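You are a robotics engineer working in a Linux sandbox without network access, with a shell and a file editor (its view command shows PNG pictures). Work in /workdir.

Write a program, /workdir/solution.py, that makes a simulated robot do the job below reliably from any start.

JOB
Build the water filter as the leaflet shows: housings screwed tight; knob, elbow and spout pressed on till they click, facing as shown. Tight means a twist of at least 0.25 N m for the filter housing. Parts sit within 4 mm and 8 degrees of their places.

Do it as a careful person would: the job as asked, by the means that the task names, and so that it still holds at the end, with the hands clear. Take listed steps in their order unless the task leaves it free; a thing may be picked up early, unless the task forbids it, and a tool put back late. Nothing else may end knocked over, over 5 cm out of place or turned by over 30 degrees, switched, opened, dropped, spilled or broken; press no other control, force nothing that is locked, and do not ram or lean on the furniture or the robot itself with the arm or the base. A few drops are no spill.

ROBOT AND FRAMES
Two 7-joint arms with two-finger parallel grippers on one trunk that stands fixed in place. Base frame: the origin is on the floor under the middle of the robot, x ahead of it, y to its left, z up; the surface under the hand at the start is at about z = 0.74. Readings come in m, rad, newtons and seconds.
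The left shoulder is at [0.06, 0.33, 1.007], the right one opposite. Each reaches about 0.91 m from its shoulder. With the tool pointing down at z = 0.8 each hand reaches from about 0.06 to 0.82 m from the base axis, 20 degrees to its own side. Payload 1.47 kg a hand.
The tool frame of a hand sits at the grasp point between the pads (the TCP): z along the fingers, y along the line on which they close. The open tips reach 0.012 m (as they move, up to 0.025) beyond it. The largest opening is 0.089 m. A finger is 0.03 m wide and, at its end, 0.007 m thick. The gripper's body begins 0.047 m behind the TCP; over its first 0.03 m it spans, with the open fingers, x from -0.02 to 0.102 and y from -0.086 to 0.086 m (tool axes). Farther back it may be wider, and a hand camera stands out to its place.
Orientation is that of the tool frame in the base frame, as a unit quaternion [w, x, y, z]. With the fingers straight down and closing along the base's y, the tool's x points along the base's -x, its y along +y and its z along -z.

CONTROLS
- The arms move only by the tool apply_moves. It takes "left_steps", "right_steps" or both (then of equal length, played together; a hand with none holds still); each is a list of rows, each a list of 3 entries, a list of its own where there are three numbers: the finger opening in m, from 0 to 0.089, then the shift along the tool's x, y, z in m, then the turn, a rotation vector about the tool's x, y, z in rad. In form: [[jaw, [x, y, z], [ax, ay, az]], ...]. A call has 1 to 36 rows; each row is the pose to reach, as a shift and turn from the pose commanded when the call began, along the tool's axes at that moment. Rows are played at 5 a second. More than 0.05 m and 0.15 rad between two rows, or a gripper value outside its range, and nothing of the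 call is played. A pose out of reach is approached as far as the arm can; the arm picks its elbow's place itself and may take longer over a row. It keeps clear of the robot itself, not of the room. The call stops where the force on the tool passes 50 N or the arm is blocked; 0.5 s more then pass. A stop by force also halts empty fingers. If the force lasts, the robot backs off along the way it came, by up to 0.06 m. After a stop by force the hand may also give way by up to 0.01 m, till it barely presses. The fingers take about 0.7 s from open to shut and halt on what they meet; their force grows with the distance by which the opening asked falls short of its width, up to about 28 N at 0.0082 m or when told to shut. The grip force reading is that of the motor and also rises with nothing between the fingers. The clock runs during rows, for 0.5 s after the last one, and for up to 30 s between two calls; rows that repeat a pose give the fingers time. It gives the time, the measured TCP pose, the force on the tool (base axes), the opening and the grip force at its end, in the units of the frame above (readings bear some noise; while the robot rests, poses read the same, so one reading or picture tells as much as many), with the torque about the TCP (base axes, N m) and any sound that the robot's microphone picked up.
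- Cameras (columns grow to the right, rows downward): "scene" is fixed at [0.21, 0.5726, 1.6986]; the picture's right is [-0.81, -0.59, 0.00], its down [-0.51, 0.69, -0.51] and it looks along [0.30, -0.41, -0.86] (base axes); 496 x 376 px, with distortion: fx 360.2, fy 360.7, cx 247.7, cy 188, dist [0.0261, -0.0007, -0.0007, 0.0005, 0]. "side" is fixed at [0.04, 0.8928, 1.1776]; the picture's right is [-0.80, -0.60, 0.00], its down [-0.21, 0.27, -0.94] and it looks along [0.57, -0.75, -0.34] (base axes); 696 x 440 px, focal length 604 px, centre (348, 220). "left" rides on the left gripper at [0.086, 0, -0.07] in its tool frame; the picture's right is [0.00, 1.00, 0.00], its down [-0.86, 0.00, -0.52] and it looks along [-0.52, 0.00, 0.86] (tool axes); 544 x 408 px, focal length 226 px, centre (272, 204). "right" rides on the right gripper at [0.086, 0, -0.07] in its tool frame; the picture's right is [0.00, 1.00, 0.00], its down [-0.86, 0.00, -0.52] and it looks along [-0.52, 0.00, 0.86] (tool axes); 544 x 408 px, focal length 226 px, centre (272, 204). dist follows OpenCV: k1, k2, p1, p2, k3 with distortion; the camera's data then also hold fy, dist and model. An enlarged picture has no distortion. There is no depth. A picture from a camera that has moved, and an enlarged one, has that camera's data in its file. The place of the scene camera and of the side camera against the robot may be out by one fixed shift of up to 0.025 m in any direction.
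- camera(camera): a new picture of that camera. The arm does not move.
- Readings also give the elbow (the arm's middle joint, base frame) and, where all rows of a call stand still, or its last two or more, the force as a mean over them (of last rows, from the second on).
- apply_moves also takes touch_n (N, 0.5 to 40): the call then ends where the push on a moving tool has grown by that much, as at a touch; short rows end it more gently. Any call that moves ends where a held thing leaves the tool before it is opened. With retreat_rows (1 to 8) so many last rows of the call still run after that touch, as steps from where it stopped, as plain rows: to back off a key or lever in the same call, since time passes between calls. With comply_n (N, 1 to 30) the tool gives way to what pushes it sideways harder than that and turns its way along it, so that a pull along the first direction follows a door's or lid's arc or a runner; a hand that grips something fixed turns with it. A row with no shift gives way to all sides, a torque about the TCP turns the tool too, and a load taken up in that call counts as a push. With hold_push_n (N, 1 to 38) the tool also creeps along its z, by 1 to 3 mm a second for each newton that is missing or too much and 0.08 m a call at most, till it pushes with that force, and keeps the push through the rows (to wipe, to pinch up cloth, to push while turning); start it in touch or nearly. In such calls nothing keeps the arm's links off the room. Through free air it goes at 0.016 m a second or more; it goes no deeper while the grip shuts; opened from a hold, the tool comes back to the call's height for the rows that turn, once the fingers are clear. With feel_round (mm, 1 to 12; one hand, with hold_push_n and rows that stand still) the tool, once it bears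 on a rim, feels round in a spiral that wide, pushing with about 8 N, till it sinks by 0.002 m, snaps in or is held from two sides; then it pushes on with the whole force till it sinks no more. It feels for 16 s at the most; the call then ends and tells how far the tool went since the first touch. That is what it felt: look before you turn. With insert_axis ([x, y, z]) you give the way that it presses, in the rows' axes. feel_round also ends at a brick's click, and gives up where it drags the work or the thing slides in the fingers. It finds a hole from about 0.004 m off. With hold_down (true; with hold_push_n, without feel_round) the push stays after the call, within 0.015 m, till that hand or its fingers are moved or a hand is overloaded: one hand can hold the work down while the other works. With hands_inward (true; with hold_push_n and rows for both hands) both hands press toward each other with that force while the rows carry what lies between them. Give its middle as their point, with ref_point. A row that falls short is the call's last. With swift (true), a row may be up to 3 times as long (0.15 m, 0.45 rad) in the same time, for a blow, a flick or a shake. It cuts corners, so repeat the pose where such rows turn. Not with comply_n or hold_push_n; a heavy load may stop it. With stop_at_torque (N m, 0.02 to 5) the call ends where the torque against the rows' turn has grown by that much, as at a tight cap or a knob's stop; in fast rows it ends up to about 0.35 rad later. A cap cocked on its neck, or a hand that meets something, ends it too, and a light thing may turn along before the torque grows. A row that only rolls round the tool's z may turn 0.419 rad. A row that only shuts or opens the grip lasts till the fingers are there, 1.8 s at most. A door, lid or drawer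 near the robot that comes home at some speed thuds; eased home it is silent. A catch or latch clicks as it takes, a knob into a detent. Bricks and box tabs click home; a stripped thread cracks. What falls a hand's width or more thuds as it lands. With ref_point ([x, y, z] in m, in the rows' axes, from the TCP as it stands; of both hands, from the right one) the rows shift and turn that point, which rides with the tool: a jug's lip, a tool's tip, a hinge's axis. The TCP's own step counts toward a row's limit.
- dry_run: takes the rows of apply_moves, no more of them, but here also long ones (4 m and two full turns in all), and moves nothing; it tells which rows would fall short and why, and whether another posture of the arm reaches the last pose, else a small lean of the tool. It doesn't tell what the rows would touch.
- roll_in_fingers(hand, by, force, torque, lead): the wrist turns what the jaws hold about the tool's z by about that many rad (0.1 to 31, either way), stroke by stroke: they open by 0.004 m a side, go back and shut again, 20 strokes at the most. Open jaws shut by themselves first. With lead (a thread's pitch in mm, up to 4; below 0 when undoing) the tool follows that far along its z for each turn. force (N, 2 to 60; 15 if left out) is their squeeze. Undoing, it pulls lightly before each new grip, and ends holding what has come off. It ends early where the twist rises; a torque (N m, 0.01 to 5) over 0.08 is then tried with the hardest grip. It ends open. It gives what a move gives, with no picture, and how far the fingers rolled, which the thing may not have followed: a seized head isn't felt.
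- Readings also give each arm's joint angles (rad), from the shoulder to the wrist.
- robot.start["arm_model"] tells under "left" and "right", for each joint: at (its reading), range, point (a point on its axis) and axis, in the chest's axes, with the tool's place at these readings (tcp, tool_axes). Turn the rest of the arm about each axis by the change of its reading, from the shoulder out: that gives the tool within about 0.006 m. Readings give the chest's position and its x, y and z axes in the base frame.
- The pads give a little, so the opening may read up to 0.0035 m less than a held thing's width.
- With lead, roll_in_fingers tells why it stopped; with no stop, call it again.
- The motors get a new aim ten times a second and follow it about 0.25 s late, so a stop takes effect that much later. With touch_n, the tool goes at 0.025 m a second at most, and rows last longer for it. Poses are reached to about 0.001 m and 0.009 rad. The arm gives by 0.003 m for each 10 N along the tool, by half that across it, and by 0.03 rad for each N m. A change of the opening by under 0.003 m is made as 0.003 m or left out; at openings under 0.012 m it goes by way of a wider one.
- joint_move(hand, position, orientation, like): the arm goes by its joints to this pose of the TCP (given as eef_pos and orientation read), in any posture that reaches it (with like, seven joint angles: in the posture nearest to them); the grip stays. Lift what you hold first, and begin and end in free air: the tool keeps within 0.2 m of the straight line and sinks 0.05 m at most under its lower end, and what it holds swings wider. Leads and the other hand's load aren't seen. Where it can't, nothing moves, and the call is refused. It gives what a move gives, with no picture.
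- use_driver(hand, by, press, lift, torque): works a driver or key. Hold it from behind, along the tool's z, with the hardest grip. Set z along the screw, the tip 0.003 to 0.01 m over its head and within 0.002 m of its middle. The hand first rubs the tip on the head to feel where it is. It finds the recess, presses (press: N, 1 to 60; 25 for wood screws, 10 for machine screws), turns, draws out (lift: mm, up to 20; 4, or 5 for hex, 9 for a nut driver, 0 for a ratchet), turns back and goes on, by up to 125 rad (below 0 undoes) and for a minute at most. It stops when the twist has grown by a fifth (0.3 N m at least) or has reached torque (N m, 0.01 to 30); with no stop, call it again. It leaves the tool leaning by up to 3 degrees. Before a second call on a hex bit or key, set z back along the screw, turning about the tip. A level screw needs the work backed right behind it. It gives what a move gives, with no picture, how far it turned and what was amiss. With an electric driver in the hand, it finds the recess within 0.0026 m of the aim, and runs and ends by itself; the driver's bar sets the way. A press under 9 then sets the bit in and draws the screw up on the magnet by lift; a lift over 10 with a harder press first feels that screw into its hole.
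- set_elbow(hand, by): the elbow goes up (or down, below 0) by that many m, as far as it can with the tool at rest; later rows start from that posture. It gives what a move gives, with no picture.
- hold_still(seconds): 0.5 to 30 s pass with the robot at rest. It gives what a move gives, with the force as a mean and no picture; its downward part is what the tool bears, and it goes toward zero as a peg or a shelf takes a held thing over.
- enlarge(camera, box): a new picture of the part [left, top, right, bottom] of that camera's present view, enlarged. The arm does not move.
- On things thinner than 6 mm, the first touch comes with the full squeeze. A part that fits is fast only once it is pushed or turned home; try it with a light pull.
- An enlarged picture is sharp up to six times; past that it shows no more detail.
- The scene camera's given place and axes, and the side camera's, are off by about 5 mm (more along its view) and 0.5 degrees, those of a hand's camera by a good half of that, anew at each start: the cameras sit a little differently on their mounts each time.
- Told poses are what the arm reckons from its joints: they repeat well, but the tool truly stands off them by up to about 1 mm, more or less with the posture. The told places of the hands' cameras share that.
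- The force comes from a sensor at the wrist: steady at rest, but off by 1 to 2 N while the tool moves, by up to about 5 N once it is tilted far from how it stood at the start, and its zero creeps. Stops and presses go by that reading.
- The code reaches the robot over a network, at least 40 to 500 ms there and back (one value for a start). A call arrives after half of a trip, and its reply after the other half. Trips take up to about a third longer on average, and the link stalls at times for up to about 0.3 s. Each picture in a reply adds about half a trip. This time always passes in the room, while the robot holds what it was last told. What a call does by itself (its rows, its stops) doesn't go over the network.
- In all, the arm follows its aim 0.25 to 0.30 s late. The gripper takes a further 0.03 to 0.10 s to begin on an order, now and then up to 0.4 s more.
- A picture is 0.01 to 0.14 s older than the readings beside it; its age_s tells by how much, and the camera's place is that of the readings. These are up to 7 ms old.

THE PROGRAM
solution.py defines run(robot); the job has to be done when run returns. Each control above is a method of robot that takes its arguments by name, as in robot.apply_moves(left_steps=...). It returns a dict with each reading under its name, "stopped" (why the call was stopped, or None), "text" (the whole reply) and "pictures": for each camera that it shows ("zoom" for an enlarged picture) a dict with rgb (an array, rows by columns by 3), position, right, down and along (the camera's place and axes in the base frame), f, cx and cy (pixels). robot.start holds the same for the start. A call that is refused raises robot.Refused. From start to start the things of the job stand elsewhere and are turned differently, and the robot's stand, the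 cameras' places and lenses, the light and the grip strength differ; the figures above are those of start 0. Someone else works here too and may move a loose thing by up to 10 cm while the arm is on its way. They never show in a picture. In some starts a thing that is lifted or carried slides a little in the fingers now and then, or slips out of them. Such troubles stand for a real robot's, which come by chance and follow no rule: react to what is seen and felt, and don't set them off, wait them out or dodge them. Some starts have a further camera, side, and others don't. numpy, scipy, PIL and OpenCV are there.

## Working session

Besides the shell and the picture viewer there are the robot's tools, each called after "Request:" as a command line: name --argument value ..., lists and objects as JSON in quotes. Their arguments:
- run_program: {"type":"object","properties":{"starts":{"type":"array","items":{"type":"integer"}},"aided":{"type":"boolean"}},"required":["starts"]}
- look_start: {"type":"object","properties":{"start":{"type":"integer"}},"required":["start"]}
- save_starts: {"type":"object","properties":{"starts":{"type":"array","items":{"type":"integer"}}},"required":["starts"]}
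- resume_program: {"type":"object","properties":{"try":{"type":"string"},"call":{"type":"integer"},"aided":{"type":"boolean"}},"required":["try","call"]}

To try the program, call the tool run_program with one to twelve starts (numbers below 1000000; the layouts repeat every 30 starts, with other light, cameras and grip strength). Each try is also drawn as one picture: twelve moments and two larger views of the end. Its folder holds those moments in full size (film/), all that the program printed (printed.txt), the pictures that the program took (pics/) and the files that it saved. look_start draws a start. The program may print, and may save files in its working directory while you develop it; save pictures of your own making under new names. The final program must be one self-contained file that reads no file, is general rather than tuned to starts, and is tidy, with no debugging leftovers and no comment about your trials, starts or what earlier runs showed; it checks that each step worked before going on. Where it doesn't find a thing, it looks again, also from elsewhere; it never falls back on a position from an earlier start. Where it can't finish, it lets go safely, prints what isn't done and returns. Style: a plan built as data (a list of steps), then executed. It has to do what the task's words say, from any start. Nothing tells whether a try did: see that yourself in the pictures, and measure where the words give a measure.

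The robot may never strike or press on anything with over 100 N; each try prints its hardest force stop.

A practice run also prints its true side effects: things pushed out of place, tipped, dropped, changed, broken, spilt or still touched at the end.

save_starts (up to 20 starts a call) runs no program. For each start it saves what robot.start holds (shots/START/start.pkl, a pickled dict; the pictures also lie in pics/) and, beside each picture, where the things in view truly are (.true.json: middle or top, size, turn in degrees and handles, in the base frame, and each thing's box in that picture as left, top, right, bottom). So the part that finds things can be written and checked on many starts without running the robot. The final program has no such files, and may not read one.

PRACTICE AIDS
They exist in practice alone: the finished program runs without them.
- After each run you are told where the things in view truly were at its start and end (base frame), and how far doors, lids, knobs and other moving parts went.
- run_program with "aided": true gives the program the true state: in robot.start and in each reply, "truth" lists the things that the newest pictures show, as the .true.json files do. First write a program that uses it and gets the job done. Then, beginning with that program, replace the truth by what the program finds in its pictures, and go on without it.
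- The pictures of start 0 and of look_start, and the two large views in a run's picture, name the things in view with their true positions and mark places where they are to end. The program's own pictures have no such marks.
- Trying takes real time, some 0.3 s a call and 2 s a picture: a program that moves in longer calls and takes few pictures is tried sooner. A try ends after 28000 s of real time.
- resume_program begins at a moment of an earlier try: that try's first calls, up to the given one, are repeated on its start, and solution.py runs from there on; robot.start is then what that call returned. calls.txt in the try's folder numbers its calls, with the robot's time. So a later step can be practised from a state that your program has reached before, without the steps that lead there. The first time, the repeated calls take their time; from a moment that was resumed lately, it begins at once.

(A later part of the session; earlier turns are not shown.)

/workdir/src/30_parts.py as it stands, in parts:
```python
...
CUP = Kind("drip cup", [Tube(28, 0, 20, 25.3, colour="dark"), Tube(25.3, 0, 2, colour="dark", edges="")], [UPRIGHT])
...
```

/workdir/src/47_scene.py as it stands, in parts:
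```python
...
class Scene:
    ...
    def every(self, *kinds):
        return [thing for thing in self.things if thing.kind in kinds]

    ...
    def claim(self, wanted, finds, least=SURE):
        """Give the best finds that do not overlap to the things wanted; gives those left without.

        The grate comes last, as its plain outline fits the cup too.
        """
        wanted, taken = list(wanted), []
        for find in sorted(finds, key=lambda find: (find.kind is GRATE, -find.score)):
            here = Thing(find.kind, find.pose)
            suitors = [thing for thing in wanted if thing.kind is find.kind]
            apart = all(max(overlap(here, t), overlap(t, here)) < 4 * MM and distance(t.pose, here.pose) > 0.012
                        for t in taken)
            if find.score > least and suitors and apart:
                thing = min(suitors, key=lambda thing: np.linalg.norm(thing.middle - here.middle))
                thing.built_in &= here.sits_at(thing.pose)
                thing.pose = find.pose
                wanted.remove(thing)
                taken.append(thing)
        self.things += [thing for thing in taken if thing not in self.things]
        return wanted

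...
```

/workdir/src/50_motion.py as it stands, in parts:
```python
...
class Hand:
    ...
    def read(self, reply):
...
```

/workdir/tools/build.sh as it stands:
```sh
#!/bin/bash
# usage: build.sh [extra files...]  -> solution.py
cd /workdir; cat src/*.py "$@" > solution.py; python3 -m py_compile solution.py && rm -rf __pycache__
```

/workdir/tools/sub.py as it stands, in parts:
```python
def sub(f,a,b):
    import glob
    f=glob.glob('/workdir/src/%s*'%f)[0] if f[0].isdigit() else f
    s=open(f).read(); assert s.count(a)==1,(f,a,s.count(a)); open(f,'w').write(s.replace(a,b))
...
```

```bash
cd /workdir && cat tools/sub.py && cat > /tmp/p.py <<'E'
exec(open('/workdir/tools/sub.py').read())
sub('47','''        wanted, taken = list(wanted), []
''','''        wanted, taken = list(wanted), [cup for cup in self.every(CUP) if cup not in wanted and not cup.built_in]
''')
E
python3 /tmp/p.py; cat src/60_planning.py
```

```text
def sub(f,a,b):
    import glob
    f=glob.glob('/workdir/src/%s*'%f)[0] if f[0].isdigit() else f
    s=open(f).read(); assert s.count(a)==1,(f,a,s.count(a)); open(f,'w').write(s.replace(a,b))
def between(f,a,b,new):
    import glob
    f=glob.glob('/workdir/src/%s*'%f)[0] if f[0].isdigit() else f
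    s=open(f).read(); i=s.index(a); j=s.index(b,i) if b else len(s); open(f,'w').write(s[:i]+new+s[j:])


# ---------------------------------------------------------------- choosing grips and paths

NEAR = 0.016
YAWS = np.arange(0, 360, 15)
SPINS = np.array([turn(Z, yaw * DEG) for yaw in YAWS])
LEANS = np.array([turn(Y, lean * DEG) for lean in range(-60, 61, 20)])
Grip = namedtuple("Grip", "hold pitch width opening loose yaws cost rough", defaults=[False])
Move = namedtuple("Move", "cost hand thing grip hold target")
Target = namedtuple("Target", "pose mate short depth upright_tool spins", defaults=(None, 0.0, 0.0, False, None))


@lru_cache(None)
def hand_points(millimetres):
    """Points over the hand at a jaw opening, and the room that each should be given."""
    fingers = [carry(s.pose, s.surface(4 * MM if k % 4 < 2 else 7 * MM))
               for k, s in enumerate(finger_solids(millimetres * MM))]
    points = np.vstack(fingers + [carry(s.pose, s.surface(11 * MM)) for s in HAND_BODY])
    return points, np.interp(points[:, 2], (-0.15, -0.05, 0), (12 * MM, 4 * MM, 0))


class Room:
    """The scene as obstacles."""

    def __init__(self, scene, but=()):
        self.obstacles = [(thing, thing.cloud.min(0) - NEAR - 0.01, thing.cloud.max(0) + NEAR + 0.01,
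                           [(inverse(T @ s.pose), s) for T, s in thing.placed_solids()])
                          for thing in scene.things if thing not in but]

    def gaps(self, points, margins):
        """The least distance from the points to the table (under None) and to each thing near them."""
        gaps, low, high = {None: (points[:, 2] - margins).min() - TABLE}, points.min(0), points.max(0)
        for thing, first, last, solids in self.obstacles:
            if (first < high).all() and (last > low).all():
                near = ((points > first) & (points < last)).all(1)
                if near.any():
                    gaps[thing] = min((s.depth(carry(back, points[near])) - margins[near]).min() for back, s in solids)
        return gaps

    def hand_gaps(self, T, opening, load=None):
        points, margins = hand_points(round(opening / MM))
        if load is not None:
            points, margins = np.vstack([points, load]), np.concatenate([margins, np.zeros(len(load))])
        return self.gaps(carry(T, points), margins)

    def crowding(self, T, opening, meant=(), shut=None):
        """A cost for bringing the hand down to T; infinite if it would touch something.

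        The first of the things meant is the one that the fingers shut on there, and lift straight up.
        """
        gaps, stages = {}, [(drawn_back(T, height), opening, ()) for height in (0, 0.012, 0.03, 0.055)]
        stages += [(raised(T, height), opening, meant[:1]) for height in (0.02, 0.045) if T[2, 2] > -0.99]
        for P, jaw, gripped in stages + [(T, shut, meant[:1])] * bool(shut):
            for thing, gap in self.hand_gaps(P, jaw).items():
                if thing not in gripped:
                    gaps[thing] = min(gap, gaps.get(thing, 1))
                    if gap < 0.5 * MM and (thing is None or thing.kind.sure):
                        return np.inf
        return sum(2 * ramp(gap, 3 * MM, 0) ** 2 if thing is None or thing in meant or thing.kind is RACK
                   else 4 * ramp(gap, 6 * MM, 0) ** 2 if thing.kind in (BASE, STAND)
                   else 5 * ramp(gap, NEAR, 0) ** 3 for thing, gap in gaps.items())

    def path(self, hand, goal, opening):
        """Poses that take the hand and what it holds to the goal, as low as is clear."""
        load = carry(hand.hold, hand.held.kind.cloud) if hand.held else None
        ends = [self.hand_gaps(T, opening, load) for T in (hand.aim, goal)]
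        routes = [[goal]]
        for rise, back in product((0, 0.03, 0.06, 0.1, 0.15, 0.2, 0.26), (0, 0.07)):
            top = max(hand.aim[2, 3], goal[2, 3]) + rise
            routes.append([pose(-back * unit((T[:3, 3] - hand.shoulder) * (1, 1, 0))) @ raised(T, top - T[2, 3])
                           for T in (hand.aim, goal)] + [goal])
        best = (-np.inf, None)
        for route in routes:
            poses, here = [], hand.aim
            for corner in route:
                if distance(here, corner) > MM or corner is goal:
                    poses, here = poses + hand.between(here, corner, 0.04), corner
            worst = 0.0 if hand.stretch(np.array(poses)).max() < max(0.99, hand.stretch(goal) + 0.005) else -0.004
            for A, B in zip([hand.aim] + poses, poses):
                for T in hand.between(A, B, 0.021, 0.1):
                    gaps = self.hand_gaps(T, opening, load)
                    worst = min([worst] + [gap - min(NEAR, *(end.get(thing, 1) - MM for end in ends))
                                           for thing, gap in gaps.items()])
                if worst < best[0]:
                    break
            if worst > best[0]:
                best = (worst, poses)
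            if worst >= 0:
                break
        return best[1]


def grips(width, span, wanted, pitches, tips, aside=0, yaws=YAWS, slack=14, loosen=9, spin=0, corner=None):
    """Ways to grip across a part's upright axis, in mm and degrees.

    The pads are to cover a wanted length of the span of heights. tips lists the heights at which
    the axis may pass the fingers' ends; a pitch of 90 grips the side, and one of 180 the foot.
    """
    result, axis = [], np.arange(span[0] + 0.5, span[1])[:, None] * Z * MM
    reach = tip_reach(width * MM)
    for pitch, tip in product(pitches, tips):
        slant = min(abs(pitch), 180 - abs(pitch))
        corners = (0,) if slant in (0, 90) else (0, 7, 13) if slant <= 30 else (0, -4, -8)
        for off, deep in product(corners if corner is None else [corner], (3, 6, 11) if slant == 90 else (0,)):
            height, side = (tip, np.sign(pitch)) if abs(pitch) <= 90 else (sum(span) - tip, -np.sign(pitch))
            hold = (turn(Z, spin * DEG) @ shift(0, aside * MM, height * MM) @ DOWNWARD @ turn(Y, pitch * DEG)
                    @ shift(side * off * MM, 0, deep * MM - reach))
            x, _, z = carry(inverse(hold), axis).T
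            covered = np.sum((np.abs(x) < PAD_HALF) & (z < reach) & (z > reach - 36 * MM))
            if covered >= 0.45 * wanted:
                cost = 6 * max(1 - covered / wanted, 0) + 0.04 * abs(off) + (3 / deep if deep else 0)
                result += [Grip(hold, pitch, width * MM, min((width + room) * MM, WIDEST), (width + loosen) * MM,
                                yaws, cost + extra) for room, extra in ((slack, 0), (7, 1.5))]
    return result


def end_grips(length, depths):
    """Ways to grip a lying part by its two ends, with the fingertips at these depths past its axis, in mm."""
    return [Grip(frame((0, 0, length / 2 * MM), X, way * Y) @ shift(off * MM, 0, deep * MM - tip_reach(length * MM)),
                 90, length * MM, (length + 12) * MM, (length + 9) * MM, YAWS, 3 + 3 / deep + 0.1 * abs(off))
            for way, off, deep in product((-1, 1), (-9, 0, 9), depths)]


SLIGHT, STEEP = (0, -10, 10, -20, 20, -30, 30), (-40, 40, -50, 50, -60, 60)
SIDEWAYS, FROM_FOOT = (-90, 90), (-120, 120, -130, 130, -140, 140, -150, 150)
GRIPS = {RING: [grip for side in (-1, 1) for width, pitches, tips, corner in (
                    (10.5, [0], (-1.2, 0.7), 0), (7.8, (-10, 10), [-1], 5), (6.2, (-20, 20), [-1.2], 9.5))
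                for grip in grips(width, (0, 4), 4, pitches, tips, side * (28 - width / 2),
                                  slack=19.5 - width, loosen=15 - width, corner=corner)],
         PLUG: grips(30, (8, 18), 8, SLIGHT + STEEP + FROM_FOOT, (9.5, 11, 12.5))
         + grips(30, (8, 18), 8, FROM_FOOT, (11,), corner=14),
         HOUSING: grips(52, (13, 98), 28, SLIGHT + STEEP + FROM_FOOT, (66, 52))
         + grips(52, (13, 98), 28, SIDEWAYS, (45, 65)),
         KNOB: grips(28, (0, 19), 13, SLIGHT + STEEP + FROM_FOOT, (3, 6, 9)) + grips(28, (0, 19), 13, SIDEWAYS, (9,))
         + end_grips(19, (7,)),
         CUP: grips(55, (0, 20), 11, SLIGHT, (7, 10, 13)),
         GRATE: grips(55, (5, 15), 8, SLIGHT, (6.5, 8, 10)),
         ELBOW: grips(19, (16, 40), 20, SLIGHT + STEEP[:2], (19, 22), yaws=(90, 270))
         + [grip for side, spin, (pitches, tips) in product((-1, 1), (-9.6, 0, 9.6),
                                                            ((SLIGHT + STEEP, (22, 25)), (SIDEWAYS, (28,))))
            for grip in grips(39.5, (27, 37), 9, pitches, tips, side * 10.3, (90 - side * 90,), spin=spin)]
         + [grip for spin in (-9.6, 0, 9.6)
            for grip in grips(19, (16, 25), 8, SIDEWAYS, (9,), yaws=(0, 180), spin=spin, slack=12)]
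         + end_grips(42, (3, 6)),
         SPOUT: grips(9.4, (30, 97), 17, STEEP[2:], (45,), yaws=(90, 270), slack=16)
         + [grip._replace(cost=grip.cost + 3)
            for grip in grips(9.4, (30, 97), 17, SLIGHT[-2:] + STEEP, (45, 65), slack=16)],
         **dict.fromkeys(CARTRIDGES.values(), grips(35, (0, 74), 28, SLIGHT + STEEP + FROM_FOOT, (44, 30))
                         + grips(35, (0, 74), 28, SIDEWAYS, (37,)) + end_grips(74, (4, 9)))}


def best_move(hands, thing, target, scene):
    """The cheapest hand and grip with which to take a thing to a target, or None.

    The target's spins tell what it costs to leave the thing turned about its own axis, for each of the YAWS.
    Room for the hand is checked only where the choice hangs on it.
    """
    choice = [grip for grip in GRIPS[thing.kind] if grip.pitch == 0 or not target.upright_tool]
    holds = SPINS @ np.array([grip.hold for grip in choice])[:, None]
    tools = np.stack([thing.pose @ holds, target.pose @ holds], axis=1)
    rooms = (Room(scene), Room(scene, [thing]))
    lean, slant = np.arccos(np.clip(-tools[..., 2, 2], -1, 1)), np.abs(tools[..., 2, 1])
    costs = np.where((lean > 72 * DEG) | (slant > 0.52), np.inf, (lean / (30 * DEG)) ** 2 + (slant / 0.25) ** 2)
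    costs[:, 0] += [np.where(np.isin(YAWS, grip.yaws), grip.cost, np.inf) for grip in choice]
    strains, unchecked = np.stack([hand.strain(tools) for hand in hands], axis=1), np.full(costs.shape, 0.4)
    spins = np.where((YAWS == 0) | thing.kind.round, 0, np.inf) if target.spins is None else target.spins
    spun = circulant(spins).T

    def cheapest(g):
        ends = strains[g] + costs[g] + unchecked[g]
        totals = ends[:, 0, :, None] + ends[:, 1, None, :] + spun
        return totals.min(), *np.unravel_index(totals.argmin(), totals.shape), g

    queue = sorted(map(cheapest, range(len(choice))))
    while np.isfinite(queue[0][0]):
        total, h, a, b, g = queue[0]
        if not unchecked[g, 0, a] and not unchecked[g, 1, b]:
            return Move(total - spun[a, b] + 2 * distance(thing.pose, target.pose), hands[h], thing, choice[g],
                        holds[g, a], target._replace(pose=target.pose @ SPINS[b] @ SPINS[a].T))
        end, k, opening = (0, a, choice[g].opening) if unchecked[g, 0, a] else (1, b, choice[g].loose)
        costs[g, end, k] += rooms[end].crowding(tools[g, end, k], opening, (thing, target.mate), choice[g].width)
        unchecked[g, end, k] = 0
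        heapreplace(queue, cheapest(g))
    return None


def free_spots(scene, thing, count):
    """Clear places on the table, well apart, if possible where both hands reach."""
    spots = np.array(list(product(np.arange(0.31, 0.66, 0.015), np.arange(-0.45, 0.46, 0.015))))
    taken = np.vstack([other.cloud[:, :2] for other in scene.things if other is not thing])
    room = KDTree(taken).query(spots)[0] - thing.kind.reach
    merit = np.minimum(room, 0.05) - 0.12 * np.abs(spots[:, 1]) - 0.1 * np.abs(spots[:, 0] - 0.42)
    merit[room < 0.01] -= 1
    for _ in range(count):
        spot = spots[merit.argmax()]
        merit[np.linalg.norm(spots - spot, axis=1) < 0.09] -= 2
        yield shift(*spot, TABLE)


def find_route(hands, thing, target, scene):
    """The cheapest list of moves that brings a thing to the target, or [] if there is none.

    On the way the thing may be laid down anew, and stood up: on the table, or loosely in its seat.
    """
    def leg(start, goal):
        actual, thing.pose = thing.pose, start
        move = best_move(hands, thing, goal, scene)
        thing.pose = actual
        return move

    def direct(start):
        return list(filter(None, [leg(start, target)]))

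    def by_way_of(stops, onward, start):
        firsts = sorted(filter(None, (leg(start, stop) for stop in stops)), key=lambda move: move.cost)
        best = []
        for first in firsts:
            if route_cost([first]) + 4 < route_cost(best):
                rest = onward(first.target.pose)
                best = min(best, rest and [first] + rest, key=route_cost)
        return best

    @lru_cache(None)
    def standing():
        if thing.kind.round:
            return [Target(spot) for spot in spots]
        return [target._replace(spins=np.array([route_cost(direct(target.pose @ spin)) for spin in SPINS]))]

    def standing_up(start):
        best = direct(start)
        return best if route_cost(best) < 11 else min(best, by_way_of(standing(), direct, start), key=route_cost)

    spots = list(free_spots(scene, thing, 4))
    lying = [Target(spot @ turn(Z, yaw * DEG - heading(rest[:3, 2])) @ rest)
             for spot in spots[:3] for rest in thing.kind.rests if abs(rest[2, 2]) < 0.3 for yaw in (130, 180, 230)]
    best = standing_up(thing.pose)
    return best if route_cost(best) < 24 else min(best, by_way_of(lying, standing_up, thing.pose), key=route_cost)


def route_cost(moves):
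    return sum(move.cost + 4 for move in moves) if moves else np.inf


def waists(thing):
    """The round sections of a thing: frames that have z along their axes, each with its width between the pads."""
    for T, solid in thing.placed_solids():
        if isinstance(solid, Hoop):
            cord = frame((solid.radius - 5.25 * MM, 0, solid.high / 2), Y, X)
            yield from ((T @ spin @ cord, 10.5 * MM) for spin in SPINS)
        else:
            heights = np.linspace(solid.low, solid.high, int((solid.high - solid.low) / 0.02) + 3)[1:-1]
            yield from ((T @ solid.pose @ shift(z=height), 2 * solid.radius) for height in heights)


def pinches(thing):
    """Rough grips across any section of a thing as it lies, from above or aslant."""
    for (W, width), spin in product(waists(thing), SPINS):
        across = (W @ spin)[:3, 1]
        if abs(across[2]) < 0.55:
            upright = inverse(thing.pose) @ frame(W[:3, 3], across * across[2] - Z, np.cross(Z, across))
            cost = (across[2] / 0.25) ** 2 + 30 * np.linalg.norm(W[:3, 3] - thing.middle)
            for lean, off, deep in product(LEANS, (0, -7, 7, -13, 13), (3, 7, 14)):
                hold = upright @ lean @ shift(off * MM, 0, deep * MM - tip_reach(width))
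                yield from (Grip(hold, None, width, min(width + room * MM, WIDEST), width + 9 * MM, None,
                                 cost + 12 / deep + 0.15 * abs(off) + 30 / room, True) for room in (9, 22))


def way_out(hands, thing, scene):
    """A move that pinches a thing wherever the fingers fit and lays it on the free table, or None.

    The tool leans there so that the thing comes as near as it can to a way of resting.
    """
    choice, room = list(pinches(thing)), Room(scene)
    holds = np.array([grip.hold for grip in choice])
    tools, leaned = thing.pose @ holds, DOWNWARD @ LEANS[:, None]
    ends = ((thing.kind.off_rest(leaned @ np.linalg.inv(holds)) / (25 * DEG)) ** 2 + 8 * (1 + leaned[..., 2, 2]))
    costs = np.stack([hand.strain(tools) for hand in hands]) + ends.min(0) + 8 * (1 + tools[:, 2, 2])
    costs += [grip.cost for grip in choice]
    best = (np.inf, None, None)
    for g in np.argsort(costs.min(0)):
        if costs[:, g].min() >= min(best[0], 45):
            break
        if room.hand_gaps(tools[g], choice[g].width + 3 * MM).get(thing, 0) > -MM:
            total = costs[:, g].min() + room.crowding(tools[g], choice[g].opening, (thing,), choice[g].width)
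            best = min(best, (total, hands[costs[:, g].argmin()], g), key=lambda one: one[0])
    total, hand, g = best
    if hand is None:
        return None
    grip, lean, room = choice[g], leaned[ends[:, g].argmin(), 0], Room(scene, [thing])
    load = carry(lean @ inverse(grip.hold), thing.kind.cloud)
    lowest = min(load[:, 2].min(), carry(lean, hand_points(round(grip.loose / MM))[0])[:, 2].min() - 2 * MM)
    T = min((spot @ spin @ shift(*-load[:, :2].mean(0), -lowest) @ lean
             for spot in free_spots(scene, thing, 4) for spin in SPINS),
            key=lambda T: hand.strain(T) + room.crowding(raised(T, 0.012), grip.loose) + 4 * distance(T, thing.pose))
    return Move(total, hand, thing, grip, grip.hold, Target(T @ inverse(grip.hold)))
```

```bash
cd /workdir && tools/build.sh exp/dbg.py exp/e19.py
```

```text
(no output)
```

Request:
run_program --starts '[71,74,75,77,78,106,90,91]' --aided true

```text
start 71: the program ran to its end; ended at 2991 s after 1152 calls; force stops 0; side effects: none; picture: runs/025_start71/film.png
truly, at the start (base frame, m): sealing ring middle [0.704, 0.147, 0.762], turned -79.0 degrees; white cartridge middle [0.558, 0.538, 0.777], turned 168.0 degrees; end plug middle [0.743, 0.349, 0.749], turned -159.0 degrees; sealing ring middle [0.719, 0.063, 0.762], turned -79.0 degrees; black cartridge middle [0.668, 0.469, 0.777], turned 77.0 degrees; end plug middle [0.392, 0.239, 0.749], turned 85.0 degrees; sealing ring middle [0.735, -0.02, 0.762], turned -79.0 degrees; blue cartridge middle [0.518, 0.366, 0.777], turned -77.0 degrees; end plug middle [0.382, 0.45, 0.749], turned 86.0 degrees; drip cup middle [0.655, 0.314, 0.75], turned 162.0 degrees; drip grate middle [0.808, 0.446, 0.747],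 turned 12.0 degrees; filter housing middle [0.398, 0.01, 0.767], turned -6.0 degrees; filter housing middle [0.396, -0.175, 0.767], turned 157.0 degrees; filter housing middle [0.503, -0.416, 0.767], turned 94.0 degrees; tap knob middle [0.606, -0.288, 0.749], turned 48.0 degrees; inlet elbow middle [0.538, -0.097, 0.748], turned -65.0 degrees
truly, at the end (base frame, m): sealing ring middle [0.589, 0.219, 0.774], turned 171.0 degrees; white cartridge middle [0.59, 0.22, 0.809], turned 138.0 degrees; end plug middle [0.589, 0.05, 0.847], turned 156.0 degrees; sealing ring middle [0.589, 0.136, 0.774], turned 1.0 degrees; black cartridge middle [0.589, 0.135, 0.809], turned 46.0 degrees; end plug middle [0.589, 0.219, 0.847], turned 85.0 degrees; sealing ring middle [0.59, 0.05, 0.774], turned -134.0 degrees; blue cartridge middle [0.589, 0.05, 0.809], turned -107.0 degrees; end plug middle [0.589, 0.134, 0.847], turned 55.0 degrees; drip cup middle [0.529, -0.029, 0.782], turned -37.0 degrees; drip grate middle [0.529, -0.029, 0.793], turned 27.0 degrees; filter housing middle [0.589, 0.135, 0.825], turned -99.0 degrees; filter housing middle [0.589, 0.22, 0.825], turned -114.0 degrees; filter housing middle [0.589, 0.05, 0.825], turned 176.0 degrees; tap knob middle [0.518, 0.05, 0.786], turned 91.0 degrees; inlet elbow middle [0.518, 0.245, 0.795], turned -89.0 degrees
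/workdir/runs/025_start71
plug into the blue cartr: the end plug did not come between the fingers
housing screwed onto the: the filter housing slipped out of the fingers
housing screwed onto the: the filter housing slipped out of the fingers
cup into its seat: the drip cup slipped out of the fingers
cup into its seat: the drip cup is not where it was
cup into its seat: the drip cup was not found
cup into its seat: the drip cup is not where it was
spout pressed into the o: the spout slipped out of the fingers
spout pressed into the o: the spout is not where it was
The water filter is built.

start 74: the program ran to its end; ended at 1984 s after 774 calls; force stops 0; side effects: none; picture: runs/025_start74/film.png
truly, at the start (base frame, m): sealing ring middle [0.702, 0.252, 0.762], turned -87.0 degrees; white cartridge middle [0.685, 0.439, 0.777], turned -65.0 degrees; end plug middle [0.615, 0.488, 0.749], turned 72.0 degrees; sealing ring middle [0.705, 0.167, 0.762], turned -87.0 degrees; black cartridge middle [0.502, 0.61, 0.777], turned -56.0 degrees; end plug middle [0.391, 0.184, 0.749], turned 91.0 degrees; sealing ring middle [0.709, 0.082, 0.762], turned -87.0 degrees; blue cartridge middle [0.837, 0.455, 0.777], turned 46.0 degrees; end plug middle [0.627, 0.391, 0.749], turned -87.0 degrees; drip cup middle [0.502, 0.385, 0.75], turned 83.0 degrees; drip grate middle [0.616, 0.63, 0.747], turned 106.0 degrees; filter housing middle [0.388, 0.076, 0.767], turned -76.0 degrees; filter housing middle [0.83, -0.135, 0.767], turned 106.0 degrees; filter housing middle [0.536, -0.102, 0.767], turned -2.0 degrees; tap knob middle [0.403, -0.105, 0.749], turned 177.0 degrees; inlet elbow middle [0.438, -0.29, 0.748], turned -87.0 degrees
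truly, at the end (base frame, m): sealing ring middle [0.589, 0.27, 0.774], turned 179.0 degrees; white cartridge middle [0.59, 0.269, 0.809], turned -95.0 degrees; end plug middle [0.59, 0.099, 0.847], turned 30.0 degrees; sealing ring middle [0.59, 0.186, 0.774], turned 178.0 degrees; black cartridge middle [0.59, 0.184, 0.809], turned -101.0 degrees; end plug middle [0.59, 0.184, 0.847], turned 106.0 degrees; sealing ring middle [0.59, 0.101, 0.774], turned -179.0 degrees; blue cartridge middle [0.59, 0.1, 0.809], turned 60.0 degrees; end plug middle [0.59, 0.269, 0.847], turned -132.0 degrees; drip cup middle [0.53, 0.021, 0.782], turned 53.0 degrees; drip grate middle [0.53, 0.022, 0.793], turned 46.0 degrees; filter housing middle [0.59, 0.27, 0.825], turned -125.0 degrees; filter housing middle [0.59, 0.1, 0.825], turned -153.0 degrees; filter housing middle [0.59, 0.185, 0.825], turned -131.0 degrees; tap knob middle [0.519, 0.1, 0.786], turned 11.0 degrees; inlet elbow middle [0.519, 0.295, 0.795], turned -89.0 degrees
/workdir/runs/025_start74
spout pressed into the o: the spout slipped out of the fingers
The water filter is built.

start 75: the program ran to its end; ended at 2874 s after 1068 calls; force stops 0; side effects: none; picture: runs/025_start75/film.png
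truly, at the start (base frame, m): sealing ring middle [0.76, 0.32, 0.762], turned -85.0 degrees; white cartridge middle [0.453, 0.348, 0.777], turned 20.0 degrees; end plug middle [0.447, 0.22, 0.749], turned -28.0 degrees; sealing ring middle [0.767, 0.235, 0.762], turned -85.0 degrees; black cartridge middle [0.661, 0.402, 0.777], turned 169.0 degrees; end plug middle [0.663, 0.473, 0.749], turned -50.0 degrees; sealing ring middle [0.775, 0.151, 0.762], turned -85.0 degrees; blue cartridge middle [0.528, 0.453, 0.777], turned 59.0 degrees; end plug middle [0.559, 0.591, 0.749], turned 71.0 degrees; drip cup middle [0.734, 0.435, 0.75], turned -105.0 degrees; drip grate middle [0.685, 0.556, 0.747], turned 174.0 degrees; filter housing middle [0.402, -0.026, 0.767], turned -38.0 degrees; filter housing middle [0.541, -0.166, 0.767], turned 8.0 degrees; filter housing middle [0.414, -0.178, 0.767], turned -74.0 degrees; tap knob middle [0.729, 0.015, 0.749], turned 118.0 degrees; inlet elbow middle [0.638, -0.125, 0.748], turned 95.0 degrees
truly, at the end (base frame, m): sealing ring middle [0.641, 0.27, 0.774], turned 151.0 degrees; white cartridge middle [0.641, 0.27, 0.809], turned 7.0 degrees; end plug middle [0.641, 0.269, 0.847], turned -27.0 degrees; sealing ring middle [0.64, 0.1, 0.774], turned -150.0 degrees; black cartridge middle [0.641, 0.185, 0.809], turned 85.0 degrees; end plug middle [0.641, 0.185, 0.847], turned -81.0 degrees; sealing ring middle [0.641, 0.185, 0.774], turned -114.0 degrees; blue cartridge middle [0.64, 0.1, 0.809], turned 13.0 degrees; end plug middle [0.64, 0.099, 0.847], turned 11.0 degrees; drip cup middle [0.58, 0.019, 0.782], turned -138.0 degrees; drip grate middle [0.58, 0.018, 0.793], turned 158.0 degrees; filter housing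 middle [0.64, 0.185, 0.825], turned -125.0 degrees; filter housing middle [0.64, 0.1, 0.825], turned -140.0 degrees; filter housing middle [0.641, 0.27, 0.825], turned -126.0 degrees; tap knob middle [0.569, 0.1, 0.786], turned 133.0 degrees; inlet elbow middle [0.57, 0.295, 0.795], turned -90.0 degrees
/workdir/runs/025_start75
ring round the middle ne: the sealing ring slipped out of the fingers
black cartridge into the: the black cartridge slipped out of the fingers
cup into its seat: the drip cup slipped out of the fingers
grate onto the cup: the drip grate slipped out of the fingers
spout pressed into the o: the spout slipped out of the fingers
spout pressed into the o: the spout was not found
spout pressed into the o: the spout did not come between the fingers
spout pressed into the o: the spout did not come between the fingers
spout pressed into the o: the spout did not come between the fingers
spout pressed into the o: the spout lies where no hand can take it
spout pressed into the o: the spout was not found
Not done from this step on: spout pressed into the outlet.

start 77: the program ran to its end; ended at 2783 s after 1145 calls; force stops 0; side effects: none; picture: runs/025_start77/film.png
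truly, at the start (base frame, m): sealing ring middle [0.726, 0.156, 0.762], turned -90.0 degrees; white cartridge middle [0.766, 0.513, 0.777], turned -86.0 degrees; end plug middle [0.795, 0.359, 0.749], turned 28.0 degrees; sealing ring middle [0.726, 0.071, 0.762], turned -90.0 degrees; black cartridge middle [0.432, 0.12, 0.777], turned 2.0 degrees; end plug middle [0.378, 0.441, 0.749], turned -169.0 degrees; sealing ring middle [0.725, -0.014, 0.762], turned -90.0 degrees; blue cartridge middle [0.703, 0.384, 0.777], turned 127.0 degrees; end plug middle [0.612, 0.577, 0.749], turned 156.0 degrees; drip cup middle [0.601, 0.378, 0.75], turned -75.0 degrees; drip grate middle [0.565, 0.485, 0.747], turned 39.0 degrees; filter housing middle [0.523, -0.16, 0.789], turned -103.0 degrees; filter housing middle [0.409, -0.284, 0.767], turned -8.0 degrees; filter housing middle [0.363, -0.096, 0.767], turned 129.0 degrees; tap knob middle [0.407, 0.047, 0.749], turned 105.0 degrees; inlet elbow middle [0.728, -0.113, 0.748], turned -90.0 degrees
truly, at the end (base frame, m): sealing ring middle [0.589, 0.22, 0.774], turned 165.0 degrees; white cartridge middle [0.59, 0.219, 0.809], turned -81.0 degrees; end plug middle [0.59, 0.049, 0.847], turned 71.0 degrees; sealing ring middle [0.59, 0.051, 0.774], turned -91.0 degrees; black cartridge middle [0.59, 0.135, 0.809], turned 17.0 degrees; end plug middle [0.59, 0.219, 0.847], turned 162.0 degrees; sealing ring middle [0.59, 0.136, 0.774], turned -31.0 degrees; blue cartridge middle [0.59, 0.05, 0.809], turned 96.0 degrees; end plug middle [0.59, 0.134, 0.847], turned 112.0 degrees; drip cup middle [0.529, -0.029, 0.782], turned -107.0 degrees; drip grate middle [0.477, 0.203, 0.764], turned 29.0 degrees; filter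 housing middle [0.59, 0.22, 0.825], turned -116.0 degrees; filter housing middle [0.59, 0.05, 0.825], turned -54.0 degrees; filter housing middle [0.59, 0.135, 0.825], turned -131.0 degrees; tap knob middle [0.519, 0.05, 0.786], turned -74.0 degrees; inlet elbow middle [0.519, 0.245, 0.795], turned -90.0 degrees
/workdir/runs/025_start77
ring round the middle ne: the sealing ring slipped out of the fingers
plug into the black cart: the end plug did not come between the fingers
plug into the blue cartr: the end plug slipped out of the fingers
plug into the blue cartr: the end plug has turned in the fingers
plug into the blue cartr: the end plug lies another way than it seemed
housing screwed onto the: the filter housing slipped out of the fingers
elbow pressed into the i: the inlet elbow slipped out of the fingers
elbow pressed into the i: the inlet elbow slipped out of the fingers
grate onto the cup: the drip grate slipped out of the fingers
grate onto the cup: the drip grate lies another way than it seemed
grate onto the cup: the drip grate lies where no hand can take it
spout pressed into the o: the spout slipped out of the fingers
spout pressed into the o: the spout did not click
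spout pressed into the o: the spout did not click
spout pressed into the o: the spout does not come free
spout pressed into the o: the spout does not come free
spout pressed into the o: the spout did not click
spout pressed into the o: the spout did not click
Not done from this step on: spout pressed into the outlet.

start 78: the program ran to its end; ended at 3106 s after 1067 calls; force stops 0; side effects: none; picture: runs/025_start78/film.png
truly, at the start (base frame, m): sealing ring middle [0.695, 0.115, 0.762], turned -86.0 degrees; white cartridge middle [0.535, 0.366, 0.777], turned -63.0 degrees; end plug middle [0.556, 0.266, 0.749], turned 65.0 degrees; sealing ring middle [0.701, 0.03, 0.762], turned -86.0 degrees; black cartridge middle [0.413, 0.433, 0.777], turned 99.0 degrees; end plug middle [0.595, 0.366, 0.749], turned 0.0 degrees; sealing ring middle [0.708, -0.054, 0.762], turned -86.0 degrees; blue cartridge middle [0.567, 0.511, 0.777], turned -179.0 degrees; end plug middle [0.656, 0.307, 0.749], turned -176.0 degrees; drip cup middle [0.707, 0.224, 0.75], turned -36.0 degrees; drip grate middle [0.325, 0.201, 0.747], turned 96.0 degrees; filter housing middle [0.335, -0.054, 0.767], turned 111.0 degrees; filter housing middle [0.447, -0.212, 0.767], turned 0.0 degrees; filter housing middle [0.728, -0.373, 0.767], turned 26.0 degrees; tap knob middle [0.759, -0.144, 0.749], turned 102.0 degrees; inlet elbow middle [0.423, -0.037, 0.748], turned 87.0 degrees
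truly, at the end (base frame, m): sealing ring middle [0.591, 0.169, 0.774], turned -177.0 degrees; white cartridge middle [0.591, 0.169, 0.809], turned -77.0 degrees; end plug middle [0.591, 0.169, 0.847], turned 66.0 degrees; sealing ring middle [0.589, 0.084, 0.774], turned -177.0 degrees; black cartridge middle [0.591, 0.084, 0.809], turned 55.0 degrees; end plug middle [0.591, -0.001, 0.847], turned -30.0 degrees; sealing ring middle [0.59, -0.001, 0.774], turned -7.0 degrees; blue cartridge middle [0.591, -0.001, 0.809], turned 136.0 degrees; end plug middle [0.591, 0.085, 0.847], turned 153.0 degrees; drip cup middle [0.53, -0.08, 0.782], turned 0.0 degrees; drip grate middle [0.531, -0.079, 0.793], turned 4.0 degrees; filter housing middle [0.59, 0.169, 0.825], turned -116.0 degrees; filter housing middle [0.59, 0.084, 0.825], turned -142.0 degrees; filter housing middle [0.59, -0.001, 0.825], turned -93.0 degrees; tap knob middle [0.519, 0.0, 0.786], turned 26.0 degrees; inlet elbow middle [0.52, 0.195, 0.795], turned -90.0 degrees
/workdir/runs/025_start78
plug into the black cart: the end plug did not come between the fingers
cup into its seat: the drip cup slipped out of the fingers
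spout pressed into the o: the spout slipped out of the fingers
spout pressed into the o: the spout was not found
spout pressed into the o: the spout is not where it was
spout pressed into the o: the spout is not where it was
spout pressed into the o: the spout was not found
spout pressed into the o: the spout was not found
spout pressed into the o: the spout was not found
Not done from this step on: spout pressed into the outlet.

start 106: the program ran to its end; ended at 1603 s after 677 calls; force stops 0; side effects: none; picture: runs/025_start106/film.png
truly, at the start (base frame, m): sealing ring middle [0.71, 0.206, 0.762], turned -88.0 degrees; white cartridge middle [0.849, 0.33, 0.777], turned 143.0 degrees; end plug middle [0.428, 0.149, 0.749], turned -166.0 degrees; sealing ring middle [0.713, 0.121, 0.762], turned -88.0 degrees; black cartridge middle [0.466, 0.439, 0.777], turned 30.0 degrees; end plug middle [0.861, 0.218, 0.749], turned 4.0 degrees; sealing ring middle [0.715, 0.036, 0.762], turned -88.0 degrees; blue cartridge middle [0.385, 0.316, 0.777], turned 119.0 degrees; end plug middle [0.776, 0.458, 0.749], turned 100.0 degrees; drip cup middle [0.67, 0.367, 0.75], turned -137.0 degrees; drip grate middle [0.528, 0.297, 0.747], turned -53.0 degrees; filter housing middle [0.388, -0.392, 0.767], turned 72.0 degrees; filter housing middle [0.352, -0.249, 0.767], turned 102.0 degrees; filter housing middle [0.425, -0.129, 0.767], turned 146.0 degrees; tap knob middle [0.542, -0.207, 0.749], turned 27.0 degrees; inlet elbow middle [0.551, -0.261, 0.748], turned -104.0 degrees
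truly, at the end (base frame, m): sealing ring middle [0.589, 0.17, 0.774], turned 0.0 degrees; white cartridge middle [0.589, 0.17, 0.809], turned 165.0 degrees; end plug middle [0.589, 0.17, 0.847], turned -152.0 degrees; sealing ring middle [0.589, 0.085, 0.774], turned -72.0 degrees; black cartridge middle [0.59, 0.086, 0.809], turned -16.0 degrees; end plug middle [0.59, 0.001, 0.847], turned 65.0 degrees; sealing ring middle [0.59, 0.0, 0.774], turned -20.0 degrees; blue cartridge middle [0.59, 0.001, 0.809], turned 114.0 degrees; end plug middle [0.59, 0.085, 0.847], turned 114.0 degrees; drip cup middle [0.529, -0.079, 0.782], turned -168.0 degrees; drip grate middle [0.53, -0.079, 0.793], turned -23.0 degrees; filter housing middle [0.589, 0.001, 0.825], turned -80.0 degrees; filter housing middle [0.589, 0.086, 0.825], turned -67.0 degrees; filter housing middle [0.589, 0.171, 0.825], turned -125.0 degrees; tap knob middle [0.518, 0.001, 0.786], turned 60.0 degrees; inlet elbow middle [0.518, 0.196, 0.795], turned -90.0 degrees
/workdir/runs/025_start106
cup into its seat: the drip cup slipped out of the fingers
spout pressed into the o: the spout slipped out of the fingers
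The water filter is built.

start 90: the program ran to its end; ended at 2209 s after 1001 calls; force stops 0; side effects: none; picture: runs/025_start90/film.png
truly, at the start (base frame, m): sealing ring middle [0.717, 0.11, 0.762], turned -94.0 degrees; white cartridge middle [0.474, 0.524, 0.777], turned 176.0 degrees; end plug middle [0.429, 0.314, 0.749], turned 124.0 degrees; sealing ring middle [0.711, 0.025, 0.762], turned -94.0 degrees; black cartridge middle [0.638, 0.265, 0.777], turned -27.0 degrees; end plug middle [0.43, 0.169, 0.749], turned 24.0 degrees; sealing ring middle [0.705, -0.06, 0.762], turned -94.0 degrees; blue cartridge middle [0.56, 0.388, 0.777], turned 143.0 degrees; end plug middle [0.752, 0.371, 0.749], turned -52.0 degrees; drip cup middle [0.831, 0.449, 0.75], turned 58.0 degrees; drip grate middle [0.601, 0.532, 0.747], turned 105.0 degrees; filter housing middle [0.525, -0.185, 0.789], turned -90.0 degrees; filter housing middle [0.351, -0.035, 0.767], turned 85.0 degrees; filter housing middle [0.329, -0.185, 0.767], turned -130.0 degrees; tap knob middle [0.765, -0.244, 0.749], turned 132.0 degrees; inlet elbow middle [0.449, -0.351, 0.748], turned -37.0 degrees
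truly, at the end (base frame, m): sealing ring middle [0.589, 0.168, 0.774], turned 172.0 degrees; white cartridge middle [0.59, 0.168, 0.809], turned 131.0 degrees; end plug middle [0.588, 0.084, 0.847], turned 94.0 degrees; sealing ring middle [0.586, 0.0, 0.774], turned -179.0 degrees; black cartridge middle [0.588, 0.084, 0.809], turned -43.0 degrees; end plug middle [0.59, 0.168, 0.847], turned 38.0 degrees; sealing ring middle [0.588, 0.083, 0.774], turned -154.0 degrees; blue cartridge middle [0.587, -0.001, 0.809], turned 113.0 degrees; end plug middle [0.587, -0.001, 0.847], turned -55.0 degrees; drip cup middle [0.526, -0.08, 0.782], turned 32.0 degrees; drip grate middle [0.526, -0.081, 0.793], turned 45.0 degrees; filter housing middle [0.59, 0.169, 0.825], turned -86.0 degrees; filter housing middle [0.588, 0.084, 0.825], turned -138.0 degrees; filter housing middle [0.587, -0.001, 0.825], turned -80.0 degrees; tap knob middle [0.516, 0.0, 0.786], turned 57.0 degrees; inlet elbow middle [0.519, 0.195, 0.795], turned -92.0 degrees
/workdir/runs/025_start90
cup into its seat: the drip cup slipped out of the fingers
spout pressed into the o: the spout slipped out of the fingers
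spout pressed into the o: the spout did not click
spout pressed into the o: the spout did not click
spout pressed into the o: the spout did not click
spout pressed into the o: the spout faces the wrong way
spout pressed into the o: the spout faces the wrong way
The water filter is built.

start 91: the program ran to its end; ended at 2377 s after 1080 calls; force stops 0; side effects: none; picture: runs/025_start91/film.png
truly, at the start (base frame, m): sealing ring middle [0.743, 0.065, 0.762], turned -91.0 degrees; white cartridge middle [0.347, 0.234, 0.777], turned -57.0 degrees; end plug middle [0.693, 0.209, 0.749], turned -163.0 degrees; sealing ring middle [0.742, -0.02, 0.762], turned -91.0 degrees; black cartridge middle [0.752, 0.295, 0.777], turned -139.0 degrees; end plug middle [0.633, 0.396, 0.749], turned -72.0 degrees; sealing ring middle [0.742, -0.105, 0.762], turned -91.0 degrees; blue cartridge middle [0.453, 0.379, 0.777], turned 69.0 degrees; end plug middle [0.608, 0.204, 0.749], turned 66.0 degrees; drip cup middle [0.534, 0.303, 0.75], turned -17.0 degrees; drip grate middle [0.526, 0.2, 0.747], turned -97.0 degrees; filter housing middle [0.551, -0.514, 0.767], turned 179.0 degrees; filter housing middle [0.304, -0.363, 0.767], turned -90.0 degrees; filter housing middle [0.418, -0.343, 0.767], turned -81.0 degrees; tap knob middle [0.712, -0.227, 0.749], turned 21.0 degrees; inlet elbow middle [0.426, -0.076, 0.748], turned -66.0 degrees
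truly, at the end (base frame, m): sealing ring middle [0.59, 0.071, 0.774], turned -15.0 degrees; white cartridge middle [0.59, 0.07, 0.809], turned 17.0 degrees; end plug middle [0.59, -0.016, 0.847], turned -179.0 degrees; sealing ring middle [0.59, -0.1, 0.774], turned 0.0 degrees; black cartridge middle [0.59, -0.015, 0.809], turned -138.0 degrees; end plug middle [0.59, -0.1, 0.847], turned -146.0 degrees; sealing ring middle [0.59, -0.015, 0.774], turned 14.0 degrees; blue cartridge middle [0.59, -0.1, 0.809], turned -46.0 degrees; end plug middle [0.59, 0.069, 0.847], turned 82.0 degrees; drip cup middle [0.53, -0.181, 0.782], turned -63.0 degrees; drip grate middle [0.53, -0.182, 0.793], turned 154.0 degrees; filter housing middle [0.59, 0.07, 0.825], turned -95.0 degrees; filter housing middle [0.59, -0.1, 0.825], turned -69.0 degrees; filter housing middle [0.59, -0.015, 0.825], turned -140.0 degrees; tap knob middle [0.519, -0.1, 0.786], turned 55.0 degrees; inlet elbow middle [0.519, 0.095, 0.795], turned -90.0 degrees
/workdir/runs/025_start91
ring round the middle ne: the sealing ring stays caught on the rim
ring round the right nec: the sealing ring has turned in the fingers
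spout pressed into the o: the spout slipped out of the fingers
spout pressed into the o: the spout did not click
spout pressed into the o: the spout did not click
spout pressed into the o: the spout did not click
spout pressed into the o: the spout did not click
spout pressed into the o: the spout did not click
spout pressed into the o: the spout did not click
Not done from this step on: spout pressed into the outlet.
```

```bash
cd /workdir; for n in 91 90; do echo == $n; awk '/FORCED DROP spout/{f=1} f' runs/025_start$n/log.txt | grep -v '^\[[0-9]* [0-9]*s\]   \.' | cut -c1-210 | head -42; done
```

```text
== 91
[654 1545s] FORCED DROP spout [ 0.6274 -0.392   0.8631]
[655 1546s] PRINT spout pressed into the o: the spout slipped out of the fingers
[663 1559s] doubtful v107 [('spout', [0.591, -0.38, 0.866])]
[663 1559s] claim spout 0.60 [ 0.538 -0.365  0.749] z0.0 | spout 0.46 [ 0.541 -0.365  0.751] z0.0 LEFT []
[666 1570s] locate v108 outline of the base  sup 0.86 col 0.00 moved [-0.2  0.8  0. ] [0. 0. 0.] 
[666 1570s] TAKE [ 0.538 -0.365  0.749] spout r c16.7 g8.0 w9 p-60 [yaw139 lean33>yaw74 lean59] to [ 0.6   -0.181  0.79 ]
[672 1593s] locate v109 spout  sup 0.54 col 0.77 moved [-0.7 -1.1  0. ] [ 0.  -0.  -1.4] 
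[672 1593s] SIGHT spout 0.4736682275025626 [ 0.6092 -0.3734  0.7488] yaw 56.2
[682 1613s] locate v111 spout HELD sup 0.52 col 0.34 moved [ 0.5  1.8 11. ] [10.7 -2.9  0. ] 
[682 1613s] locate v111 spout HELD sup 0.56 col 0.34 moved [-0.  -9.   0.9] [ 2.3 -0.  -0. ] 
[682 1613s] locate v111 spout HELD sup 0.52 col 0.33 moved [ 0.1 -4.   4.8] [ 1.6 -0.2 -0.2] 
[682 1613s] locate v111 spout HELD sup 0.52 col 0.36 moved [0.  0.  4.4] [ 0. -0. -0.] 
[682 1613s] held v111 spout True moved [4.7 0.1 2.8] [ 0.  -0.   0.1] 
[686 1624s] LOWERED spout False [-0.  -0.  -9.6]
[690 1628s] locate v112 spout HELD sup 0.56 col 0.48 moved [0.7 2.7 1. ] [ 9.9 -2.7 -0. ] 
[690 1628s] locate v112 spout HELD sup 0.56 col 0.30 moved [-0.  -8.6  0.6] [ 1.4 -0.   0. ] 
[690 1628s] locate v112 spout HELD sup 0.57 col 0.33 moved [ 0.3 -5.   7.4] [ 4.3 -0.6 -0.6] 
[690 1628s] locate v112 spout HELD sup 0.42 col 0.30 moved [-0.   0.  11.2] [-0. -0.  0.] 
[690 1628s] held v112 spout True moved [-1.6  0.2 -0.4] [0.7 0.  0.4] 
[693 1637s] LOWERED spout False [-0.3 -0.3 -9.1]
[697 1640s] locate v113 spout HELD sup 0.59 col 0.52 moved [0.6 2.4 7.3] [ 9.9 -2.6 -0. ] 
[697 1640s] locate v113 spout HELD sup 0.58 col 0.33 moved [ -0.1 -10.4   1.9] [ 4.7 -0.   0. ] 
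[697 1640s] locate v113 spout HELD sup 0.60 col 0.34 moved [ 0.3 -5.5  8. ] [ 4.6 -0.6 -0.6] 
[697 1640s] locate v113 spout HELD sup 0.45 col 0.33 moved [-0.   0.  10.3] [-0. -0. -0.] 
[697 1640s] held v113 spout True moved [-0.5  0.2 -0.2] [-0.1  0.   0.6] 
[700 1650s] LOWERED spout True [-0.4  0.2 -5.9]
[718 1665s] PRINT spout pressed into the o: the spout did not click
[741 1709s] doubtful v116 []
[741 1709s] claim spout 0.56 [ 0.528 -0.357  0.749] z0.0 | spout 0.51 [ 0.527 -0.357  0.75 ] z-0.1 | spout 0.50 [ 0.527 -0.357  0.749] z-0.0 | spout 0.48 [ 0.524 -0.355  0.747] z-0.1 | spout 0.46 [ 0.528 -0.357
[744 1738s] locate v117 outline of the base  sup 0.96 col 0.00 moved [-0.6  0.6  0. ] [0. 0. 0.] 
[744 1738s] TAKE [ 0.528 -0.357  0.749] spout r c10.7 g3.0 w9 p-60 [yaw144 lean29>yaw89 lean59] to [ 0.6   -0.181  0.79 ]
[750 1759s] locate v118 spout  sup 0.48 col 0.74 moved [ 0.4 -0.9  0. ] [-0.  -0.   1.7] 
[750 1759s] SIGHT spout 0.412573401640197 [ 0.5993 -0.3653  0.7488] yaw 56.5
[760 1779s] locate v120 spout HELD sup 0.47 col 0.56 moved [-0.  -1.4 10.8] [-4.8  0.  -0. ] 
[760 1779s] locate v120 spout HELD sup 0.55 col 0.56 moved [-0.   3.4  2.2] [ 6.3  0.  -0. ] 
[760 1779s] locate v120 spout HELD sup 0.50 col 0.51 moved [ 0.  -1.2  4.3] [ 5.9 -0.  -0. ] 
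[760 1779s] locate v120 spout HELD sup 0.34 col 0.51 moved [-0.  -0.   9.2] [-0. -0.  0.] 
[760 1779s] held v120 spout True moved [ 0.2 -0.5  0.8] [ 0.8 -0.   0.4] 
[765 1791s] LOWERED spout True [-0.  -1.1 -4.1]
[785 1809s] PRINT spout pressed into the o: the spout did not click
[798 1838s] doubtful v123 []
[798 1838s] claim spout 0.55 [ 0.523 -0.353  0.749] z0.0 | spout 0.52 [ 0.523 -0.353  0.748] z0.0 | spout 0.46 [ 0.523 -0.353  0.753] z-0.0 | spout 0.45 [ 0.523 -0.353  0.751] z0.0 | spout 0.43 [ 0.523 -0.353  
== 90
[632 1509s] FORCED DROP spout [ 0.6218 -0.2489  0.8685]
[633 1510s] PRINT spout pressed into the o: the spout slipped out of the fingers
[640 1523s] doubtful v99 [('spout', [0.587, -0.233, 0.872])]
[640 1523s] claim spout 0.54 [ 0.535 -0.195  0.749] z0.0 | spout 0.47 [ 0.534 -0.194  0.749] z-0.1 | spout 0.46 [ 0.534 -0.194  0.752] z-0.1 | spout 0.46 [ 0.534 -0.194  0.749] z-0.1 | spout 0.45 [ 0.531 -0.195
[643 1552s] locate v100 outline of the base  sup 1.00 col 0.00 moved [-0.2 -0.1  0. ] [ 0.  0. -0.] 
[643 1552s] TAKE [ 0.535 -0.195  0.749] spout r c15.5 g8.0 w9 p-60 [yaw131 lean33>yaw75 lean59] to [ 0.6  -0.08  0.79]
[649 1575s] locate v101 spout  sup 0.55 col 0.71 moved [ 2.5 -0.2  0. ] [ 0.  -0.   1.9] 
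[649 1575s] SIGHT spout 0.4620222459560803 [ 0.6076 -0.2082  0.7488] yaw 51.6
[659 1594s] locate v103 spout HELD sup 0.51 col 0.44 moved [-0. -0.  7.] [-0.  0.  0.] 
[659 1594s] locate v103 spout HELD sup 0.41 col 0.53 moved [ 0.   1.4 -2.7] [-6.8 -0.  -0. ] 
[659 1594s] locate v103 spout HELD sup 0.54 col 0.45 moved [ 0.3 -4.4  6.4] [ 4.5 -0.6 -0.6] 
[659 1594s] locate v103 spout HELD sup 0.51 col 0.39 moved [ 0.  -0.  10.8] [-0. -0.  0.] 
[659 1594s] held v103 spout True moved [-0.9  0.1 -0. ] [0.8 0.  0.1] 
[662 1603s] LOWERED spout True [ 0.2 -0.4 -1.7]
[683 1620s] PRINT spout pressed into the o: the spout did not click
[696 1648s] doubtful v106 []
[696 1648s] claim spout 0.41 [ 0.529 -0.193  0.749] z0.0 | spout 0.39 [ 0.525 -0.191  0.75 ] z-0.1 | spout 0.37 [ 0.53  -0.194  0.749] z0.0 | spout 0.37 [ 0.529 -0.193  0.754] z-0.1 | spout 0.37 [ 0.529 -0.193 
[699 1680s] locate v107 outline of the base  sup 1.00 col 0.00 moved [-0.3 -0.1  0. ] [ 0.   0.  -0.1] 
[699 1680s] TAKE [ 0.529 -0.193  0.749] spout r c15.5 g8.0 w9 p-60 [yaw130 lean33>yaw75 lean59] to [ 0.6  -0.08  0.79]
[705 1703s] locate v108 spout  sup 0.49 col 0.72 moved [2.8 4.  0. ] [ 0.  -0.   1.3] 
[705 1703s] SIGHT spout 0.4138985963032875 [ 0.6021 -0.2044  0.7488] yaw 50.3
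[715 1723s] locate v110 spout HELD sup 0.49 col 0.39 moved [ 0.4  1.5 11.3] [ 9.8 -2.6  0. ] 
[715 1723s] locate v110 spout HELD sup 0.41 col 0.37 moved [  0.  -10.9   1.3] [ 3.5  0.  -0. ] 
[715 1723s] locate v110 spout HELD sup 0.61 col 0.43 moved [ 0.6 -6.8 10.6] [ 8.8 -1.2 -1.2] 
[715 1723s] locate v110 spout HELD sup 0.41 col 0.46 moved [-0.   0.   8.1] [-0. -0. -0.] 
[715 1723s] held v110 spout True moved [ 1.5 -0.5  0.9] [-0.1 -0.   0.2] 
[719 1733s] LOWERED spout True [ 0.2 -0.8 -4.3]
[739 1749s] PRINT spout pressed into the o: the spout did not click
[752 1779s] doubtful v113 [('spout', [0.532, -0.19, 0.749])]
[752 1779s] claim spout 0.45 [ 0.519 -0.182  0.751] z-0.1 | spout 0.44 [ 0.526 -0.182  0.749] z0.0 | spout 0.42 [ 0.518 -0.184  0.751] z-0.1 | spout 0.41 [ 0.527 -0.183  0.749] z-0.0 | spout 0.39 [ 0.523 -0.188
[755 1813s] locate v114 outline of the base  sup 1.00 col 0.00 moved [-0.3 -0.1  0. ] [ 0.   0.  -0.1] 
[755 1813s] TAKE [ 0.519 -0.182  0.751] spout r c13.7 g4.6 w9 p-60 [yaw125 lean37>yaw75 lean59] to [ 0.6  -0.08  0.79]
[761 1836s] locate v115 spout  sup 0.68 col 0.77 moved [ 4.  -0.6  0. ] [0.  0.  4.1] 
[761 1836s] SIGHT spout 0.5942445794754506 [ 0.5925 -0.2007  0.756 ] yaw 47.7
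[770 1858s] locate v117 spout HELD sup 0.66 col 0.26 moved [ 0.2  0.6 10.1] [-5.4  1.5 -0. ] 
[770 1858s] locate v117 spout HELD sup 0.79 col 0.26 moved [-0.1 -8.9 -1.7] [-2.3  0.  -0. ] 
[770 1858s] locate v117 spout HELD sup 0.77 col 0.26 moved [-0.2 -7.8  6.5] [-3.3  0.4  0.4] 
[770 1858s] locate v117 spout HELD sup 0.74 col 0.26 moved [0.  0.  9.3] [-0.  0.  0.] 
[770 1858s] held v117 spout True moved [0.7 0.1 0.3] [-0.1  0.  -0.2] 
[777 1877s] LOWERED spout True [ 1.9 -6.9  5.2]
[794 1891s] PRINT spout pressed into the o: the spout did not click
[809 1924s] doubtful v120 []
```

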